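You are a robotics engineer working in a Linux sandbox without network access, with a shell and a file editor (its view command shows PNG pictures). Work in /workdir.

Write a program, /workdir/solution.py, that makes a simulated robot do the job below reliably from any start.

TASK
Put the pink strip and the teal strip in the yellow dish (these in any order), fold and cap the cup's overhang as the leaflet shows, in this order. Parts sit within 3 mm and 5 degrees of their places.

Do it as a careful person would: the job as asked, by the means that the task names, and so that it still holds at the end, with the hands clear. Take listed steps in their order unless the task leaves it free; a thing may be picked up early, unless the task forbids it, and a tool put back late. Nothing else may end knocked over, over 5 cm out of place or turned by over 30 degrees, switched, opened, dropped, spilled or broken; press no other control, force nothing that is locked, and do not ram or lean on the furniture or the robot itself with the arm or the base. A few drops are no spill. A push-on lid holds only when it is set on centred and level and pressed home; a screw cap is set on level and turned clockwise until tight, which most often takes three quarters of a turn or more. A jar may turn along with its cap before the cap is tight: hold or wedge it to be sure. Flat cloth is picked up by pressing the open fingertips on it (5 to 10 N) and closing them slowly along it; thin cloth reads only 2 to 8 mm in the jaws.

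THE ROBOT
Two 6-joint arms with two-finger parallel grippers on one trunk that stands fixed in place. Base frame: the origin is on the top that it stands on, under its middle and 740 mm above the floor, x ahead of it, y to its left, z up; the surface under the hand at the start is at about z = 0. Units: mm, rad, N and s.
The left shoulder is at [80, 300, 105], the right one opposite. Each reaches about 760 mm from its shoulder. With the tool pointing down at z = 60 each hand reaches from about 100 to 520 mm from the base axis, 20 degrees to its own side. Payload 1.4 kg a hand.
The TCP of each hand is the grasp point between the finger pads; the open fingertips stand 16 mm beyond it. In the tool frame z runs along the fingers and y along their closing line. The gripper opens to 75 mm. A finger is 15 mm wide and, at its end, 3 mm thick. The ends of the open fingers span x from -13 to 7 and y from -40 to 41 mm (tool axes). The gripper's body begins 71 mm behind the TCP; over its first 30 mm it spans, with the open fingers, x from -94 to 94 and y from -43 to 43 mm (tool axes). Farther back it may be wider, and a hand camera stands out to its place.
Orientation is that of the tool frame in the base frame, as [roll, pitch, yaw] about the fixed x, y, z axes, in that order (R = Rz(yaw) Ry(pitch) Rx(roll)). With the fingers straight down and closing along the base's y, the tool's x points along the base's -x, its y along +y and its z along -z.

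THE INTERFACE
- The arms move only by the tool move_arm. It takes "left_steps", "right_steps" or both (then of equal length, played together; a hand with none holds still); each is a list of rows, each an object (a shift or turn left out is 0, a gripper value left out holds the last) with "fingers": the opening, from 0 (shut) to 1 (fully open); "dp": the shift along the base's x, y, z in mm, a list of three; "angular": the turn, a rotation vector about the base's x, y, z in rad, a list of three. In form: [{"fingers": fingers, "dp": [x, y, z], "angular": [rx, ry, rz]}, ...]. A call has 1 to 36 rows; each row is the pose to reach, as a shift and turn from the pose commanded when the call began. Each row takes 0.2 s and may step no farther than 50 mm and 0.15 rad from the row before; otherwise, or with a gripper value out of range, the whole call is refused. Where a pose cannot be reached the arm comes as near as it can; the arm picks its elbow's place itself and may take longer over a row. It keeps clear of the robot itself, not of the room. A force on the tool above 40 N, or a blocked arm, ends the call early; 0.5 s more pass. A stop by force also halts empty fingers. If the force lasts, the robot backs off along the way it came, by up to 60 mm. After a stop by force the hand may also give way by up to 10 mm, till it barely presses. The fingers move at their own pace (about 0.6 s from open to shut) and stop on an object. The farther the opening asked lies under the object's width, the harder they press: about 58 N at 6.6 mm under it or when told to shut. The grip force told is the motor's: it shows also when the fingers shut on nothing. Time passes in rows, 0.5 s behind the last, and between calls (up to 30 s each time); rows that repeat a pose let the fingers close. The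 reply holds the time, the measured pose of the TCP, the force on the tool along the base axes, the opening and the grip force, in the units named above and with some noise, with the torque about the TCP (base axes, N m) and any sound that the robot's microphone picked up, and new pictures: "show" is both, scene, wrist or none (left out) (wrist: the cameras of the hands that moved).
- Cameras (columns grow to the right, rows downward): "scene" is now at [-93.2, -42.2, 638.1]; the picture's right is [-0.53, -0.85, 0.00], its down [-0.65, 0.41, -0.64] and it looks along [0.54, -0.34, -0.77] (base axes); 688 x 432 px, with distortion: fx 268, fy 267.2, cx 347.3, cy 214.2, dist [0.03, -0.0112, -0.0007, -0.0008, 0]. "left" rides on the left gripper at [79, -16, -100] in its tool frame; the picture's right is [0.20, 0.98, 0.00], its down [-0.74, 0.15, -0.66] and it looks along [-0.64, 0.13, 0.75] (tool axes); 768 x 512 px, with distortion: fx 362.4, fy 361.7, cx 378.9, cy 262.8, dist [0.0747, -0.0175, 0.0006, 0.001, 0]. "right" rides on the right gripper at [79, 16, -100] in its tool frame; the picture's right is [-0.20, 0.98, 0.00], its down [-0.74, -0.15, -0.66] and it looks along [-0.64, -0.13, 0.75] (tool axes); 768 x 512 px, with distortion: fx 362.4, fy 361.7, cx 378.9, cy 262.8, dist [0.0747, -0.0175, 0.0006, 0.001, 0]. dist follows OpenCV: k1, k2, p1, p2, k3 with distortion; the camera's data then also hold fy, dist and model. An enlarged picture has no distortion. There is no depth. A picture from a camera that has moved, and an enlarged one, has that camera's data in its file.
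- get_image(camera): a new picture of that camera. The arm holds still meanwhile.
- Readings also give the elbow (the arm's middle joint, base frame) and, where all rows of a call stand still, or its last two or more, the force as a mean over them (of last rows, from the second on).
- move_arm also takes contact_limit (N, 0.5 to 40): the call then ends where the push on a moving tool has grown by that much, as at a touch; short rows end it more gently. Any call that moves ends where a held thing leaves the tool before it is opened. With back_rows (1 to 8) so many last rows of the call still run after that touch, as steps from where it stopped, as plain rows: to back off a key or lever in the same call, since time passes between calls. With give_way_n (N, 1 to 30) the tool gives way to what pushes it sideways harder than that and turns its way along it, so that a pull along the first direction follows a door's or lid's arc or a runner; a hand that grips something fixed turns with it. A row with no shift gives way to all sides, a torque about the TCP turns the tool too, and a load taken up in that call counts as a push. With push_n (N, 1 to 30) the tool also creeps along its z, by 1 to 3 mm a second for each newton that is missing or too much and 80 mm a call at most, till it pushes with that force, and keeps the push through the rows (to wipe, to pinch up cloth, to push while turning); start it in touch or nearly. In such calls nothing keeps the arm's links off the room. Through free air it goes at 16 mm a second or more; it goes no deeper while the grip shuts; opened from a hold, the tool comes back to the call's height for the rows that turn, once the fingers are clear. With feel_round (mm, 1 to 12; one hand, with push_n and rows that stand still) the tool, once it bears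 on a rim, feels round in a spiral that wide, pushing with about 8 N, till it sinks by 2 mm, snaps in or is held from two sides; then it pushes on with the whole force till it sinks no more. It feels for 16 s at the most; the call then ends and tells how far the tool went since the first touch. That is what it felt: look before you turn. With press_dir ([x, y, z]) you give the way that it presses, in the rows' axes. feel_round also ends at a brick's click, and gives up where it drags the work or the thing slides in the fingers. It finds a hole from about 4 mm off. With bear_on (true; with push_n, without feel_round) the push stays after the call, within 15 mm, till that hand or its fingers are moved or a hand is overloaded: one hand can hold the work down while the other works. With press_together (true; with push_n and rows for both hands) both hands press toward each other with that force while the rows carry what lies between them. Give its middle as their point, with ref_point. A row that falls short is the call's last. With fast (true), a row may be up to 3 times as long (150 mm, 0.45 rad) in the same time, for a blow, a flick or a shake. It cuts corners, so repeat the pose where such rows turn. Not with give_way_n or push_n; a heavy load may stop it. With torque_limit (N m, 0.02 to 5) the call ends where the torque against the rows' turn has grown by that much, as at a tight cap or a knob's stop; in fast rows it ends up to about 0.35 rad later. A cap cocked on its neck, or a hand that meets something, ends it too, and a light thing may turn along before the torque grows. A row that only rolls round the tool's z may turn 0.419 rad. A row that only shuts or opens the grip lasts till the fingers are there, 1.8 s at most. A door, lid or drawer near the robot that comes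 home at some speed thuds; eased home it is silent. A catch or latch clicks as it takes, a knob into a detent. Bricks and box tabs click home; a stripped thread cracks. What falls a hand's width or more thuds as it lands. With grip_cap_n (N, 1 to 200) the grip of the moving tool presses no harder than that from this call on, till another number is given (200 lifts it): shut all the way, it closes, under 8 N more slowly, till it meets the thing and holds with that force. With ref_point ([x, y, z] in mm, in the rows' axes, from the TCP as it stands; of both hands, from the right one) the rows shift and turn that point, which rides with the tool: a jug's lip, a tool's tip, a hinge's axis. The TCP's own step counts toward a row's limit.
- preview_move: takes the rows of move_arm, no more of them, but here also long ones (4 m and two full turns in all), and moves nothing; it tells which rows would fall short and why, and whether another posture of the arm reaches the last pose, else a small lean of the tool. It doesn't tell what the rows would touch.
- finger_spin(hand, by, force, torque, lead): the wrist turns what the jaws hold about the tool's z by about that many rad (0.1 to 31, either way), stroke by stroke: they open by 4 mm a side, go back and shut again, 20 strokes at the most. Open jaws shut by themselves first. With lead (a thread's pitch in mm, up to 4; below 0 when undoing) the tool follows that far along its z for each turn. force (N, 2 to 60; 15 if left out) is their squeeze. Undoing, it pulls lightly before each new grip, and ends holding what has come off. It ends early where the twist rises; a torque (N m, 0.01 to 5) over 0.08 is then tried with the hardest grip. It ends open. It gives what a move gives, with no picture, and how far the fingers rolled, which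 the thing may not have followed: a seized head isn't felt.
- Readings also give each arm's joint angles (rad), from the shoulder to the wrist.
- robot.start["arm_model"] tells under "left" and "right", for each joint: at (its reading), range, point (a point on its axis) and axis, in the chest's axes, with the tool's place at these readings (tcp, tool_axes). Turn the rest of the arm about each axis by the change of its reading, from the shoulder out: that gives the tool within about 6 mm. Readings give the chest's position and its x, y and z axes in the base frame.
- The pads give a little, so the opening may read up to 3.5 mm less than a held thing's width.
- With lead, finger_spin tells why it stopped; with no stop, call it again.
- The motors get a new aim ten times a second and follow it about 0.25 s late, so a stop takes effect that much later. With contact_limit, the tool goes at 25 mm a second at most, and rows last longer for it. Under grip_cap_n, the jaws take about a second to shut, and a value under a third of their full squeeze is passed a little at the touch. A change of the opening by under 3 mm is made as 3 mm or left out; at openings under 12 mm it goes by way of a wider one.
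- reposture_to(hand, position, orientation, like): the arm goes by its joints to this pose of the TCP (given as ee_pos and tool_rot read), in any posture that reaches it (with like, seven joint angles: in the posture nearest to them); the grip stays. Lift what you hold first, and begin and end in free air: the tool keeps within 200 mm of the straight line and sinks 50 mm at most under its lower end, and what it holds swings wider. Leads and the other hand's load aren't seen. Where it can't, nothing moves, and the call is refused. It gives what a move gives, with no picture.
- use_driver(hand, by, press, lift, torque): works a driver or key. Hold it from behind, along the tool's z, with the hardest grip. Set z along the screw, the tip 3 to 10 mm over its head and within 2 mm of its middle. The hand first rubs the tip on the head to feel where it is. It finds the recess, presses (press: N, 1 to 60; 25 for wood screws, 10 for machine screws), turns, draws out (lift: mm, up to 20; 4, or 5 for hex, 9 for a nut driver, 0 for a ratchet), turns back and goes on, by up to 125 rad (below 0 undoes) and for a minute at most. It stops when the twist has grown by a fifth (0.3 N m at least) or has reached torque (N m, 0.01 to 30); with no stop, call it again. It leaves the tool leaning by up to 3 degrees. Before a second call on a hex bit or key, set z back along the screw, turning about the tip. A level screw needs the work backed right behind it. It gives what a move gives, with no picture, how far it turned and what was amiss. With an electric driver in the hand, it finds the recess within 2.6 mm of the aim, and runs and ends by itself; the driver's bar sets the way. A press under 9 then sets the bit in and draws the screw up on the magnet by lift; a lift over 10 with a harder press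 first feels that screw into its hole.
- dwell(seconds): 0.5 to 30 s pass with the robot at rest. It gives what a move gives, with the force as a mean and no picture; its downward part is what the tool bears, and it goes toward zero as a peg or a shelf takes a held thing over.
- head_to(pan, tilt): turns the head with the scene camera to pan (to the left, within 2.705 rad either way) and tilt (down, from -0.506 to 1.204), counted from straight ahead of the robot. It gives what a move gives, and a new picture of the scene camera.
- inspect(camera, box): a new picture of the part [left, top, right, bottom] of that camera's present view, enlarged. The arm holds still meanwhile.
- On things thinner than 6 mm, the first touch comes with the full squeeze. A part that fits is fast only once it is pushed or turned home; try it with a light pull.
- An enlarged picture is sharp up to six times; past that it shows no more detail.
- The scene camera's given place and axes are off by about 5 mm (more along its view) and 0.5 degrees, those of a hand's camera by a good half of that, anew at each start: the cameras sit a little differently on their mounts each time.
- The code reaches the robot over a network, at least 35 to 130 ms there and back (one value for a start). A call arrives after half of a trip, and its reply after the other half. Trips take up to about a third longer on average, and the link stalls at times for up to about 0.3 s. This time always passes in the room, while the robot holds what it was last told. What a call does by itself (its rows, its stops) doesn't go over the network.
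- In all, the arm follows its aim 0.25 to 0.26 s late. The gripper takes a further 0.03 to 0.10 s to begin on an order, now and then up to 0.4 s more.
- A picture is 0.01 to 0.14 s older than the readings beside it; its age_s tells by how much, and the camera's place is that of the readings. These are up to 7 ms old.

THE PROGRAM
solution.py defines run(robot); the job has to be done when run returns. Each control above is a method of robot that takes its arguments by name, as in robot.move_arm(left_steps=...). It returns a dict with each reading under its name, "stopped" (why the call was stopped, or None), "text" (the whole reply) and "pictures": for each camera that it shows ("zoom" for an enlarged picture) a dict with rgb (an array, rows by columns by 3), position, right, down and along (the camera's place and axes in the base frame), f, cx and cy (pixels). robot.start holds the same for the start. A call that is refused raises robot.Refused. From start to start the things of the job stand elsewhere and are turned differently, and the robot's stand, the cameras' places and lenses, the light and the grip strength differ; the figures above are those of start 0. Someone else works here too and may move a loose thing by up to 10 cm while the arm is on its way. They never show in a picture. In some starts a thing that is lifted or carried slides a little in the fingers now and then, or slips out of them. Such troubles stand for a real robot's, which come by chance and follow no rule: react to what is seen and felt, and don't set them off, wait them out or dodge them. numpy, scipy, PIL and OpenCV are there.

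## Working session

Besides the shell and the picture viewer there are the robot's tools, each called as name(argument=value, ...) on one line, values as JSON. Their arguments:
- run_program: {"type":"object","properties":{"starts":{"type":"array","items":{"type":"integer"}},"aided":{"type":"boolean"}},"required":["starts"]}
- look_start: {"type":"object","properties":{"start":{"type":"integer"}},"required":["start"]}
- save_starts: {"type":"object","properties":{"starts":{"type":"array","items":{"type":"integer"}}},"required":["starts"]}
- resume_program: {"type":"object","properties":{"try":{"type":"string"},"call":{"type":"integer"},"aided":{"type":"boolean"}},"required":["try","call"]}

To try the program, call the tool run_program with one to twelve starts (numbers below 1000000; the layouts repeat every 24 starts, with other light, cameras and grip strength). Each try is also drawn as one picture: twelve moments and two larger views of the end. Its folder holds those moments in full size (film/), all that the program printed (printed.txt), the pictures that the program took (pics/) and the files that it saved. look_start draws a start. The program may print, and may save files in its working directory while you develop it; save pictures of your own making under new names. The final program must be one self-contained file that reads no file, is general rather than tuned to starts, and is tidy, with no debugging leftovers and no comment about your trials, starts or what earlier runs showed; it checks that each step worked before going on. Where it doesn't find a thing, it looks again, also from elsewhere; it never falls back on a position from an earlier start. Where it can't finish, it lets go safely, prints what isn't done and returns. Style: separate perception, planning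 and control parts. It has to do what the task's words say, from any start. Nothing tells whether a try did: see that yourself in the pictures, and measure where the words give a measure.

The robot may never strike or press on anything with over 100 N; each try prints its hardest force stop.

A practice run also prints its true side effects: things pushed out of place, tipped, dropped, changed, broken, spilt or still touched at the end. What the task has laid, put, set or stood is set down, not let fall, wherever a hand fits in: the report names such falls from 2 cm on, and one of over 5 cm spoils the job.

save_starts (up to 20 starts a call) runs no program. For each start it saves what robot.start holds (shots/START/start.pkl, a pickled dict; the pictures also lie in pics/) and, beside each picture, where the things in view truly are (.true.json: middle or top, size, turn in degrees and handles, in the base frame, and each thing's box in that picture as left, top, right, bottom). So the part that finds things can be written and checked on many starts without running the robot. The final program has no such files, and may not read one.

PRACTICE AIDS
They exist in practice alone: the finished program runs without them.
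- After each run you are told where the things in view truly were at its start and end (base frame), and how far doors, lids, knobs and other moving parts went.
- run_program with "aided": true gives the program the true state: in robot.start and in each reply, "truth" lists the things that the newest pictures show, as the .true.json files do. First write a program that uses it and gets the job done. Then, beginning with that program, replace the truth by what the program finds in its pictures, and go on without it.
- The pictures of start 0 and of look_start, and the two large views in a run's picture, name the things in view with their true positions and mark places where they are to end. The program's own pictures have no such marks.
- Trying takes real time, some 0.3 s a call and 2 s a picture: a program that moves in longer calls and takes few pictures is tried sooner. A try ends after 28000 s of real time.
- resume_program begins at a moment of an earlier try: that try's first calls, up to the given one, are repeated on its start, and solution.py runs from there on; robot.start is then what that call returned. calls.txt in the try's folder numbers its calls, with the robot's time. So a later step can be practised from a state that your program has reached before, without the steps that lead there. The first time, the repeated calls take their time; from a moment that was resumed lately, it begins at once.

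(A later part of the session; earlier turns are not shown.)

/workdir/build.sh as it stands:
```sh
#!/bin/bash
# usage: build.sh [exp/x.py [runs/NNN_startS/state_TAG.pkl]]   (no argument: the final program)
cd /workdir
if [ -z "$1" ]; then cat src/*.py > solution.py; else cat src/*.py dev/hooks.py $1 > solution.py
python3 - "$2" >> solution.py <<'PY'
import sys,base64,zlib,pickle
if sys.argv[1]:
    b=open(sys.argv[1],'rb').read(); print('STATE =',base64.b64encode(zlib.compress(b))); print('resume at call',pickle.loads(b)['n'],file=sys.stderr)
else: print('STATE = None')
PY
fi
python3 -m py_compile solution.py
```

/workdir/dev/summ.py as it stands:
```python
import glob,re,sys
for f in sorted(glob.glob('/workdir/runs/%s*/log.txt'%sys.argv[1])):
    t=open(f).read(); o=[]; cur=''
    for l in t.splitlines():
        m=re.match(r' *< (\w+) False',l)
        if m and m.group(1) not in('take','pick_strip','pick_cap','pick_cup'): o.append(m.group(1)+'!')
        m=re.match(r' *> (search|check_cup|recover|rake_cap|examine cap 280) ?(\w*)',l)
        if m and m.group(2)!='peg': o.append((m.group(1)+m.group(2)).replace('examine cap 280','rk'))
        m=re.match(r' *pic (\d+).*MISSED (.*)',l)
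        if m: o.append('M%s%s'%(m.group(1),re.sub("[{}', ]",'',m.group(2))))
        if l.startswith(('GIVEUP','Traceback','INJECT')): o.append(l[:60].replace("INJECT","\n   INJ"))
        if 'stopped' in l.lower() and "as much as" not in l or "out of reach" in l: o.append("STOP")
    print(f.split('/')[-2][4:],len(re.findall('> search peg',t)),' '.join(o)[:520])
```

run_program(starts=[2408,2411,2417,2404], aided=true)

```text
start 2408: the program ran to its end; ended at 448 s after 180 calls; force stops 0; side effects: none; picture: runs/059_start2408/film.png
truly, at the start (base frame, mm): pink strip middle [291.0, -223.0, 84.0], turned 8.0 degrees; dish top [773.0, -134.0, 12.0], turned -2.0 degrees; teal strip middle [290.0, -191.0, 82.0], turned -159.0 degrees; purple cup peg middle [526.0, -152.0, 91.0], turned -42.0 degrees; slim cup middle [285.0, -211.0, 50.0], turned -75.0 degrees; gold foot cap middle [804.0, -261.0, 14.0], turned -18.0 degrees; sixth vinyl tab middle [376.0, -211.0, 60.0], turned to -4.0 degrees (shut 90.0, open 0.0); fifth vinyl tab middle [372.0, -198.0, 73.0], turned to -4.0 degrees (shut 90.0, open 0.0); seventh vinyl tab middle [376.0, -211.0, 41.0], turned to -4.0 degrees (shut 90.0, open 0.0); fourth vinyl tab middle [367.0, -179.0, 73.0], turned to -4.0 degrees (shut 90.0, open 0.0); third vinyl tab middle [364.0, -166.0, 60.0], turned to -4.0 degrees (shut 90.0, open 0.0); leaflet middle [437.0, 141.0, 133.0], turned -3.0 degrees; wooden cup rest middle [290.0, -209.0, 23.0], turned 15.0 degrees; small pine board middle [771.0, -180.0, 4.0], turned -2.0 degrees; yellow dish middle [773.0, -134.0, 23.0], turned -2.0 degrees
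truly, at the end (base frame, mm): pink strip middle [749.0, -129.0, 23.0], turned 50.0 degrees; dish top [773.0, -134.0, 12.0], turned -2.0 degrees; teal strip middle [749.0, -136.0, 18.0], turned -49.0 degrees; purple cup peg middle [526.0, -152.0, 91.0], turned -42.0 degrees; slim cup middle [526.0, -152.0, 113.0], turned -70.0 degrees; gold foot cap middle [526.0, -152.0, 195.0], turned -27.0 degrees; leaflet middle [437.0, 141.0, 133.0], turned -3.0 degrees; wooden cup rest middle [290.0, -209.0, 23.0], turned 15.0 degrees
truly, parts that move: sixth vinyl tab turns from 90 (shut) to 0 (open) degrees: -4 at the start, -4 to 90 on the way, 90 at the end; fifth vinyl tab turns from 90 (shut) to 0 (open) degrees: -4 at the start, -4 to 90 on the way, 90 at the end; seventh vinyl tab turns from 90 (shut) to 0 (open) degrees: -4 at the start, -4 to 90 on the way, 90 at the end; fourth vinyl tab turns from 90 (shut) to 0 (open) degrees: -4 at the start, -4 to 90 on the way, 90 at the end; third vinyl tab turns from 90 (shut) to 0 (open) degrees: -4 at the start, -4 to 90 on the way, 90 at the end; second vinyl tab turns from 90 (shut) to 0 (open) degrees: -4 at the start, -4 to 90 on the way, 90 at the end; first vinyl tab turns from 90 (shut) to 0 (open) degrees: -4 at the start, -4 to 90 on the way, 90 at the end; eighth vinyl tab turns from 90 (shut) to 0 (open) degrees: -4 at the start, -4 to 90 on the way, 90 at the end
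done

start 2411: the program ran to its end; ended at 441 s after 183 calls; force stops 0; side effects: none; picture: runs/059_start2411/film.png
truly, at the start (base frame, mm): pink strip middle [274.0, -215.0, 84.0], turned 4.0 degrees; dish top [786.0, -144.0, 12.0], turned -16.0 degrees; purple cup peg middle [528.0, -108.0, 91.0], turned 95.0 degrees; slim cup middle [269.0, -203.0, 50.0], turned -80.0 degrees; gold foot cap middle [761.0, -284.0, 14.0], turned -89.0 degrees; sixth vinyl tab middle [360.0, -210.0, 60.0], turned to -4.0 degrees (shut 90.0, open 0.0); fifth vinyl tab middle [357.0, -197.0, 73.0], turned to -4.0 degrees (shut 90.0, open 0.0); seventh vinyl tab middle [360.0, -210.0, 41.0], turned to -4.0 degrees (shut 90.0, open 0.0); fourth vinyl tab middle [354.0, -178.0, 73.0], turned to -4.0 degrees (shut 90.0, open 0.0); third vinyl tab middle [351.0, -164.0, 60.0], turned to -4.0 degrees (shut 90.0, open 0.0); first vinyl tab middle [354.0, -178.0, 27.0], turned to -4.0 degrees (shut 90.0, open 0.0); second vinyl tab middle [351.0, -164.0, 41.0], turned to -4.0 degrees (shut 90.0, open 0.0); wooden cup rest middle [275.0, -202.0, 23.0], turned 10.0 degrees; leaflet middle [516.0, 140.0, 133.0], turned -14.0 degrees; small pine board middle [773.0, -188.0, 4.0], turned -16.0 degrees; yellow dish middle [786.0, -144.0, 23.0], turned -16.0 degrees
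truly, at the end (base frame, mm): pink strip middle [764.0, -173.0, 15.0], turned -35.0 degrees; dish top [785.0, -144.0, 12.0], turned -16.0 degrees; teal strip middle [758.0, -161.0, 27.0], turned 127.0 degrees; purple cup peg middle [569.0, -142.0, 91.0], turned 95.0 degrees; slim cup middle [569.0, -142.0, 113.0], turned -72.0 degrees; gold foot cap middle [569.0, -142.0, 195.0], turned -74.0 degrees; leaflet middle [516.0, 140.0, 133.0], turned -14.0 degrees; wooden cup rest middle [274.0, -202.0, 23.0], turned 11.0 degrees
truly, parts that move: sixth vinyl tab turns from 90 (shut) to 0 (open) degrees: -4 at the start, -4 to 90 on the way, 90 at the end; fifth vinyl tab turns from 90 (shut) to 0 (open) degrees: -4 at the start, -4 to 90 on the way, 90 at the end; seventh vinyl tab turns from 90 (shut) to 0 (open) degrees: -4 at the start, -4 to 90 on the way, 90 at the end; fourth vinyl tab turns from 90 (shut) to 0 (open) degrees: -4 at the start, -6.6 to 90 on the way, 90 at the end; third vinyl tab turns from 90 (shut) to 0 (open) degrees: -4 at the start, -4 to 90 on the way, 90 at the end; first vinyl tab turns from 90 (shut) to 0 (open) degrees: -4 at the start, -4 to 90 on the way, 90 at the end; second vinyl tab turns from 90 (shut) to 0 (open) degrees: -4 at the start, -4 to 90 on the way, 90 at the end; eighth vinyl tab turns from 90 (shut) to 0 (open) degrees: -4 at the start, -4 to 90 on the way, 90 at the end
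done

start 2417: the program ran to its end; ended at 593 s after 236 calls; force stops 0; side effects: none; picture: runs/059_start2417/film.png
truly, at the start (base frame, mm): pink strip middle [214.0, -159.0, 84.0], turned -33.0 degrees; dish top [686.0, -109.0, 12.0], turned 1.0 degrees; teal strip middle [234.0, -135.0, 82.0], turned 161.0 degrees; purple cup peg middle [478.0, -127.0, 91.0], turned -56.0 degrees; slim cup middle [217.0, -146.0, 50.0], turned -116.0 degrees; gold foot cap middle [780.0, -254.0, 13.0], turned 178.0 degrees; fifth vinyl tab middle [292.0, -193.0, 73.0], turned to -4.0 degrees (shut 90.0, open 0.0); sixth vinyl tab middle [286.0, -206.0, 60.0], turned to -4.0 degrees (shut 90.0, open 0.0); leaflet middle [464.0, 115.0, 133.0], turned -2.0 degrees; wooden cup rest middle [222.0, -149.0, 23.0], turned -26.0 degrees; small pine board middle [687.0, -155.0, 4.0], turned 1.0 degrees; yellow dish middle [686.0, -109.0, 23.0], turned 1.0 degrees
truly, at the end (base frame, mm): teal strip middle [678.0, -113.0, 25.0], turned 40.0 degrees; purple cup peg middle [478.0, -127.0, 91.0], turned -56.0 degrees; slim cup middle [478.0, -127.0, 113.0], turned -67.0 degrees; gold foot cap middle [478.0, -127.0, 195.0], turned -94.0 degrees; leaflet middle [464.0, 115.0, 133.0], turned -2.0 degrees; wooden cup rest middle [222.0, -149.0, 23.0], turned -26.0 degrees
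truly, parts that move: fifth vinyl tab turns from 90 (shut) to 0 (open) degrees: -4 at the start, -4 to 90 on the way, 90 at the end; sixth vinyl tab turns from 90 (shut) to 0 (open) degrees: -4 at the start, -4 to 90 on the way, 90 at the end; fourth vinyl tab turns from 90 (shut) to 0 (open) degrees: -4 at the start, -4 to 90 on the way, 90 at the end; third vinyl tab turns from 90 (shut) to 0 (open) degrees: -4 at the start, -4 to 90 on the way, 90 at the end; seventh vinyl tab turns from 90 (shut) to 0 (open) degrees: -4 at the start, -4 to 90 on the way, 90 at the end; first vinyl tab turns from 90 (shut) to 0 (open) degrees: -4 at the start, -4 to 90 on the way, 90 at the end; eighth vinyl tab turns from 90 (shut) to 0 (open) degrees: -4 at the start, -4 to 90 on the way, 90 at the end; second vinyl tab turns from 90 (shut) to 0 (open) degrees: -4 at the start, -4 to 90 on the way, 90 at the end
done

start 2404: the program ran to its end; ended at 406 s after 166 calls; force stops 0; side effects: none; picture: runs/059_start2404/film.png
truly, at the start (base frame, mm): pink strip middle [262.0, -187.0, 84.0], turned 0.0 degrees; dish top [748.0, -136.0, 12.0], turned 5.0 degrees; teal strip middle [266.0, -155.0, 82.0], turned -167.0 degrees; purple cup peg middle [507.0, -92.0, 91.0], turned 6.0 degrees; slim cup middle [258.0, -174.0, 50.0], turned -84.0 degrees; gold foot cap middle [734.0, -290.0, 14.0], turned -45.0 degrees; fifth vinyl tab middle [346.0, -174.0, 73.0], turned to -4.0 degrees (shut 90.0, open 0.0); fourth vinyl tab middle [344.0, -155.0, 73.0], turned to -4.0 degrees (shut 90.0, open 0.0); first vinyl tab middle [344.0, -155.0, 27.0], turned to -4.0 degrees (shut 90.0, open 0.0); second vinyl tab middle [343.0, -142.0, 41.0], turned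 to -4.0 degrees (shut 90.0, open 0.0); leaflet middle [447.0, 119.0, 133.0], turned -3.0 degrees; wooden cup rest middle [263.0, -174.0, 23.0], turned 6.0 degrees; small pine board middle [753.0, -182.0, 4.0], turned 5.0 degrees; yellow dish middle [748.0, -136.0, 23.0], turned 5.0 degrees
truly, at the end (base frame, mm): pink strip middle [737.0, -134.0, 23.0], turned -34.0 degrees; dish top [748.0, -136.0, 12.0], turned 5.0 degrees; teal strip middle [717.0, -141.0, 24.0], turned 52.0 degrees; purple cup peg middle [507.0, -92.0, 91.0], turned 6.0 degrees; slim cup middle [508.0, -92.0, 113.0], turned -62.0 degrees; gold foot cap middle [508.0, -92.0, 195.0], turned -22.0 degrees; leaflet middle [447.0, 119.0, 133.0], turned -3.0 degrees; wooden cup rest middle [263.0, -174.0, 23.0], turned 6.0 degrees
truly, parts that move: fifth vinyl tab turns from 90 (shut) to 0 (open) degrees: -4 at the start, -4 to 90 on the way, 90 at the end; fourth vinyl tab turns from 90 (shut) to 0 (open) degrees: -4 at the start, -4 to 90 on the way, 90 at the end; first vinyl tab turns from 90 (shut) to 0 (open) degrees: -4 at the start, -4 to 90 on the way, 90 at the end; second vinyl tab turns from 90 (shut) to 0 (open) degrees: -4 at the start, -4 to 90 on the way, 90 at the end; sixth vinyl tab turns from 90 (shut) to 0 (open) degrees: -4 at the start, -4 to 90 on the way, 90 at the end; third vinyl tab turns from 90 (shut) to 0 (open) degrees: -4 at the start, -4 to 90 on the way, 90 at the end; seventh vinyl tab turns from 90 (shut) to 0 (open) degrees: -4 at the start, -4 to 90 on the way, 90 at the end; eighth vinyl tab turns from 90 (shut) to 0 (open) degrees: -4 at the start, -4 to 90 on the way, 90 at the end
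done
```

```bash
cd /workdir && ls && wc -l src/*.py && python dev/summ.py 059 2>&1 | tail -80
```

```text
__pycache__
build.sh
dev
exp
lg.sh
mk.sh
pics
runs
shots
solution.py
src
start0
view
  124 src/a_geom.py
  106 src/b_kin.py
   91 src/c_shapes.py
  117 src/d_vision.py
  184 src/e_belief.py
  397 src/f_find.py
  344 src/g_plan.py
  149 src/h_control.py
  368 src/i_job.py
 1880 total
start2404 6 
   INJ rest pick_stri 0 [17. -1.] 
   INJ dish put_strip 0 [ 62. -28.] 
   INJ peg pick_stri 2 [  0. -16.] rake_cap rk rk 
   INJ cap fold_tabs 7 [ 49. -70.]
start2408 6 
   INJ rest pick_stri 0 [-20. -89.] M6tealpinkrest searchrest 
   INJ dish put_strip 0 [64. 49.] 
   INJ peg pick_stri 2 [-59.  77.] M25peg rake_cap rk rk 
   INJ cap pick_capc 0 [-95.  -8.] reach! M63cap
start2411 7 
   INJ rest pick_stri 1 [29. 52.] M7restcuppinkteal reach! M8restpinkteal M9restcuppink searchrest M11cupteal 
   INJ dish put_strip 1 [  9. -28.] 
   INJ peg pick_cupc 5 [ 57. -61.] rake_cap rk rk 
   INJ cap fold_tabs 7 [18.  8.]
start2417 7 searchrest M32teal 
   INJ rest put_strip 1 [41.  7.] 
   INJ dish put_strip 1 [ 91. -16.] put_strip! M35tealrestcup M39tealrestcup 
   INJ peg pick_stri 2 [ 43. -10.] M45peg rake_cap rk rk rk rk 
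   INJ cap fold_tabs 7 [ 59. -51.]
```

```bash
cd /workdir && ./build.sh && wc -l solution.py && python -c "import solution; print('ok')" && md5sum solution.py && python - <<'E'
import numpy as np
rng=np.random.default_rng(77)
ks=rng.permutation(24)
s=[int(24*rng.integers(200,40000)+k) for k in ks]
print(s[:12]); print([x%24 for x in s[:12]]); print(s[12:]); print([x%24 for x in s[12:]])
E
```

```text
1880 solution.py
ok
cf24732286d4bd81318666b6ed9d7bda  solution.py
[939103, 200183, 680282, 140704, 158469, 44222, 843961, 180065, 159432, 442641, 328986, 252147]
[7, 23, 2, 16, 21, 14, 1, 17, 0, 9, 18, 3]
[342205, 321970, 375558, 613997, 115564, 529092, 182000, 530350, 725895, 329851, 77252, 925667]
[13, 10, 6, 5, 4, 12, 8, 22, 15, 19, 20, 11]
```

```bash
cd /workdir && cat src/i_job.py
```

```text
# ================================================================ the job

# Spots of the table to look at: range and bearing (degrees) from the arm's base.
SEARCH_SPOTS = ((450, 20), (230, 25), (680, 10), (700, 22), (330, 15), (580, 0), (200, 50), (520, 30), (760, 5))
TRIES = 4


class Job:
    def __init__(self, robot):
        self.arm = Arm(robot)
        self.white = white_of(robot.start["pictures"]["right"], self.world.pose("camera"))
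        self.picture = Picture(robot.start["pictures"]["right"], self.white)
        self.seen, self.missed = set(), set()  # what the last picture showed, and what it should have shown

    @property
    def world(self):
        return self.arm.world

    # ---- looking

    def look(self, wanted=None):
        """Take a picture into the belief, and tell the things that it showed."""
        self.picture = Picture(self.arm.shoot(), self.white)
        self.arm.world, self.seen, self.missed = observed(self.world, self.picture, wanted)
        return self.seen

    def go(self, pose, opening=None):
        """Travel to a pose, setting the fingers on the way."""
        for _ in range(3):
            if self.arm.travel(pose, Space(self.world, max(self.world.opening, opening or 0)), opening):
                return True
        return False

    def view(self, target, distance, wanted=None):
        """Look at a point from about this distance."""
        for pose in itertools.islice(Space(self.world, self.world.opening).viewpoints(target, distance), 3):
            if self.go(pose):
                return self.look(wanted)
        return set()

    def search(self, name):
        """Look over the table till a thing shows, and straight at any patch of its colour that may be a part of it."""
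        spots = [ARM_BASE + reach * heading(angle * DEG) for reach, angle in SEARCH_SPOTS]
        if name in self.world.frames:
            spots.insert(0, self.world.pose(name)(MIDDLES[name]))
        for distance, spot in itertools.product((440, 330), spots):
            if name in self.view(spot, distance, name):
                return
            glimpses = searched(self.world, self.picture, name)
            if glimpses and name in self.view(glimpses[0](MIDDLES[name]), distance, name):
                return
        raise GiveUp(f"the {name} is nowhere to be seen")

    def examine(self, name, distance):
        """Make sure from nearby where a thing is."""
        for attempt in range(TRIES):
            if name in self.view(self.world.pose(name)(MIDDLES[name]), distance + 25 * attempt, name):
                return
            self.search(name)
        raise GiveUp(f"the {name} cannot be made out from nearby")

    def check_peg(self):
        """Before crossing the table, rise above the peg and find it afresh: it may have been moved into the way."""
        above = overhead(self.world)
        if above is not None and self.go(above):
            self.world.doubted = ("peg",)
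        try:
            self.search("peg")
        finally:
            self.world.doubted = ()

    def check_cup(self):
        """Make sure where the cup stands on its peg."""
        views = cup_views(Space(self.world, self.world.opening))
        if not any(self.go(pose) and "cup" in self.look("cup") for pose in views):
            raise GiveUp("the cup is not to be seen on its peg")

    def learn_print(self):
        """With the cup's pose known, learn its print afresh, unless the last picture bore it out."""
        if "cup" not in self.seen:
            remember_print(self.world, self.picture, afresh=True)

    def survey(self):
        """Find how the camera sits on the hand, rise straight up, and find the things."""
        self.arm.world = observed(with_fingertips(self.world, self.picture), self.picture)[0]
        start, space = self.arm.tool, Space(self.world, FULL_OPENING)
        for height in np.linspace(start.p[2], 290, 4)[1:]:
            poses = [Pose([*start.p[:2], height], tool_axes(0, lean)) for lean in degrees(0, 80, 5)]
            self.arm.slide([next(pose for pose in poses if space.joints(pose) is not None)], step=25)
        self.picture = Picture(self.arm.shoot(), self.white)
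        self.arm.world = observed(with_fingertips(self.world, self.picture), self.picture)[0]
        self.arm.grip(STRIP_OPENING)
        for reach, angle in SEARCH_SPOTS[:3]:
            self.view(ARM_BASE + reach * heading(angle * DEG), 440)
        for name in ("peg", "rest", "dish", "cap"):
            if name not in self.world.frames:
                self.search(name)

    # ---- taking things

    def reach(self, name, grasp, opening, standoffs):
        """Bring the open fingers to a grasp (in a thing's frame), looking again at each standoff on the way in."""
        def goal(standoff):
            return backed(self.world.pose(name) * grasp, standoff)

        if not self.go(goal(standoffs[0]), opening):
            return False
        for standoff in (*standoffs, 0, 0, 0):
            expected = goal(0)
            guides = set(self.world.chain(name)[:2])
            if not self.look(name) & guides or self.missed & guides or expected.gap(goal(0))[0] > 20:
                break
            if self.arm.tool.gap(goal(0))[0] < 2.2:
                return True
            if not self.arm.settle(goal(standoff), 3 if standoff else 1.5, step=6):
                break
        else:
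            return True
        self.back_off(standoffs[0])
        return False

    def back_off(self, distance):
        """Draw the hand back along its fingers, or else upward."""
        space, tool = Space(self.world, self.world.opening), self.arm.tool
        poses = (backed(tool, distance), backed(tool, distance / 2).shifted(distance / 2 * UP), raised(tool, distance))
        self.arm.slide([next((pose for pose in poses if space.joints(pose) is not None), poses[-1])])

    def take(self, name, grasp, opening, standoffs, squeeze):
        """Grasp a thing. If the fingers miss it, open them and draw back."""
        if grasp is None or not self.reach(name, grasp, opening, standoffs):
            return False
        if not self.arm.seize(name, grasp.p, squeeze):
            self.arm.grip(opening)
            self.back_off(standoffs[0])
        return self.arm.load is not None

    def move(self, name, pick, put):
        """Pick a thing up and put it in its place, trying each again where it fails."""
        for _ in range(3 * TRIES):
            try:
                if (self.arm.load or pick(name)) and put(name):
                    return
            except Dropped:
                self.recover(name)
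                if name in STRIPS and self.shows_in_dish(name):
                    return
        raise GiveUp(f"the {name} could not be put in its place")

    def recover(self, name):
        """Find out where a thing went that slipped from the fingers."""
        below = self.world.pose(name).p * [1, 1, 0]
        self.arm.release(FULL_OPENING)
        self.world.forget(name)
        if name == "cap":
            self.world.place(name, None, Pose(below + BOARD_TOP * UP), FIRST_SPREAD[name])
        elif name == "cup":
            self.world.place(name, "rest", CUP_ON_REST, spread((0.5, 0.5, 8), (0.3, 0.3, 15)))
            self.examine("rest", 270)
            if name not in self.seen:
                raise GiveUp("the cup slipped from the fingers and is not back on its rest")

    def withdraw(self):
        """Put back what the hand may still hold, and take the hand well away from all things."""
        with contextlib.suppress(Dropped, self.arm.robot.Refused):
            if self.arm.load and self.go(raised(self.arm.source, 40)):
                self.arm.slide([self.arm.source], contact_limit=10)
                self.world.rehang(self.arm.load, None, spread(5, 5))
                self.arm.release(min(self.world.opening + 20, FULL_OPENING))
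                self.back_off(50)
            if "peg" in self.world.frames:
                self.view(self.world.pose("peg")(PEG_TOP * UP), 320)

    # ---- the strips

    def pick_strip(self, name):
        if name not in self.world.frames:
            raise GiveUp(f"the {name} strip is lost")
        self.check_peg()
        self.examine("rest", 270)
        self.learn_print()
        grasp = next(strip_holds(Space(self.world, STRIP_OPENING), name), None)
        if not self.take(name, grasp, STRIP_OPENING, (35, 14), 200):
            return False
        self.arm.slide([self.arm.tool.shifted(30 * UP)], step=8)
        self.look()
        return True

    def put_strip(self, name):
        self.check_peg()
        self.examine("dish", 330)
        expected, place = self.world.pose("dish"), strip_place(Space(self.world, 14), name)
        if place is None or not self.go(raised(place, 45)):
            return False
        self.look()
        place = strip_place(Space(self.world, 14), name, place)
        if "dish" in self.missed or expected.gap(self.world.pose("dish"))[0] > 25 or place is None:
            return False
        if not (self.arm.slide([raised(place, 40)]) and self.arm.settle(place, 3, step=6)):
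            self.arm.slide([raised(place, 45)])
            return False
        self.arm.release(14)
        self.world.forget(name)
        self.arm.slide([raised(place, 70)])
        return self.shows_in_dish(name)

    def shows_in_dish(self, name):
        for along, distance in ((0, 300), (-50, 260), (50, 260), (0, 380)):
            seen = self.view(self.world.pose("dish")((along, 0, 0)), distance, "dish")
            if "dish" in seen and lies_in_dish(self.world, self.picture, name):
                return True
        return False

    # ---- the cup

    def pick_cup(self, name):
        for distance in (400, 460, 340):
            if "board" not in self.world.frames and cap_spare_reach(self.world) < 15:
                self.view(self.world.pose("cap").p, distance, "board")
        self.check_peg()
        self.examine("rest", 270)
        self.learn_print()
        away = 5 * self.world.pose("cup").R[:, 2]
        if not self.take(name, next(cup_holds(Space(self.world, FULL_OPENING)), None), FULL_OPENING, (55, 25), 200):
            return False
        self.arm.slide([self.arm.tool.shifted(35 * UP + away)], step=8)
        self.look()
        return True

    def rake_cap(self):
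        """Where the cap lies too far for the fingers, draw it nearer with the mouth of the held cup."""
        self.check_peg()
        for deeper in (1, 3, 5, 7):
            self.examine("cap", 280)
            shift = cap_shift(self.world)
            way = None if shift is None else rake_way(Space(self.world, self.world.opening), shift, deeper)
            if way is None:
                return
            if self.go(way[0]):
                self.arm.settle(way[0])
                self.arm.slide(way[1:], step=5)
                self.world.place("cap", None, self.world.pose("cap").shifted(shift), spread((15, 15, 3), (8, 8, 0)))
                self.world.loosen("dish", FIRST_SPREAD["dish"] / 4)

    def put_cup(self, name):
        if "board" in self.world.frames and cap_spare_reach(self.world) < 15:
            self.rake_cap()
        space = Space(self.world, self.world.opening)
        turn = turn_at_peg(space, self.world.frames[name][1], CUP_WAY)
        if turn is None:
            raise GiveUp("the peg is out of reach")

        def at(height):
            return over_peg(self.world, self.world.frames[name][1], turn, height)

        view = next(peg_views(space, turn), None)
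        if view is None or not self.go(view) or "peg" not in self.look("peg"):
            self.examine("peg", 330)
        if not self.go(at(CUP_WAY[0])):
            return False
        self.look()
        self.arm.settle(at(CUP_WAY[0]))
        self.arm.slide([at(height) for height in CUP_WAY[1:]], contact_limit=10)
        self.look()
        cup = self.world.pose("cup")
        if cup.p[2] > CUP_ON_PEG + 25:
            self.arm.slide([at(height) for height in CUP_WAY[::-1] if height > cup.p[2]])
            return False
        self.arm.release(FULL_OPENING)
        seat = Pose(self.world.pose("peg").p + CUP_ON_PEG * UP, turn_onto(cup.R[:, 2], UP) @ cup.R)
        self.world.place("cup", "peg", self.world.pose("peg").inv() * seat, spread((1.2, 1.2, 0.2), (0.6, 0.6, 2)))
        self.back_off(70)
        self.look()
        self.learn_print()
        return True

    # ---- the tabs

    def fold_tab(self, angle, axes, shift):
        """Push a tab over and press it flat. False if it is not heard to click."""
        clicks = self.arm.sounds.count("click")
        self.arm.slide(tab_stroke(self.world.pose("cup"), angle, axes)[:1])
        self.look()
        if "cup" in self.missed:
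            self.check_cup()
            return False
        self.arm.slide(tab_stroke(self.world.pose("cup"), angle, axes, shift), step=4)
        return self.arm.sounds.count("click") > clicks

    def fold_tabs(self):
        self.arm.sounds, standing = [], [*TAB_ANGLES[::2], *TAB_ANGLES[1::2]]
        for shift in TAB_SHIFTS:
            axes = folding_axes(Space(self.world, 0))
            if axes is None or not self.go(tab_stroke(self.world.pose("cup"), 0, axes)[-1].shifted(15 * UP), 0):
                raise GiveUp("the tabs are out of reach")
            standing = [angle for angle in standing if not self.fold_tab(angle, axes, shift)]
            if self.arm.sounds.count("click") >= len(TAB_ANGLES):
                return
        raise GiveUp("not all tabs are folded")

    # ---- the cap

    def pick_cap(self, name):
        self.examine(name, 240)
        if not self.take(name, next(cap_holds(Space(self.world, CAP_OPENING)), None), CAP_OPENING, (40, 18), 25):
            return False
        self.arm.slide([raised(self.arm.tool, 40)], step=8)
        self.look()
        return True

    def put_cap(self, name):
        turn = turn_at_peg(Space(self.world, self.world.opening), self.world.frames[name][1], CAP_WAY)
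        if turn is None:
            raise GiveUp("the cup is out of reach")

        def at(height):
            aside = (self.world.pose("cup")(CUP_HALF * UP) - self.world.pose("peg").p) * [1, 1, 0]
            return over_peg(self.world, self.world.frames[name][1], turn, FOOT_HEIGHT + height).shifted(aside)

        if not self.go(at(20)):
            return False
        if "cup" not in self.look():
            self.check_cup()
            return False
        for height in (9, 4):
            if not self.arm.settle(at(height), 1.3, step=4):
                return False
            self.look()
        self.arm.sounds = []
        self.arm.slide([at(-CAP_SKIRT - 1)], step=2)
        self.arm.release(FULL_OPENING)
        self.world.rehang(name, "cup", spread((3, 3, 2), (6, 6, 0)))
        self.back_off(50)
        return self.press_cap()

    def press_cap(self):
        """Press the cap home with the closed fingertips, if it lies centred and level. False unless it snaps."""
        for force in CAP_FORCES:
            pose = cap_press(Space(self.world, 0))
            if pose is None or not self.go(pose.shifted(25 * UP), 0):
                break
            if not ("cap" in self.look() and cap_seated(self.world) or "snap" in self.arm.sounds):
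                break
            pose = cap_press(Space(self.world, 0)) or pose
            self.arm.slide([pose.shifted(8 * UP), pose], step=4)
            self.arm.press(pose, force)
            self.arm.slide([pose.shifted(25 * UP)])
            if "snap" in self.arm.sounds:
                return True
        return False


def run(robot):
    job = Job(robot)
    steps = {"finding the things": job.survey,
             "the pink strip into the dish": lambda: job.move("pink", job.pick_strip, job.put_strip),
             "the teal strip into the dish": lambda: job.move("teal", job.pick_strip, job.put_strip),
             "the cup onto the peg": lambda: job.move("cup", job.pick_cup, job.put_cup),
             "folding the tabs": job.fold_tabs,
             "the cap onto the cup": lambda: job.move("cap", job.pick_cap, job.put_cap)}
    try:
        for label in list(steps):
            steps[label]()
            del steps[label]
    except (GiveUp, robot.Refused) as reason:
        print(f"Stopped: {reason}. Not done: {'; '.join(steps)}.")
    job.withdraw()
```

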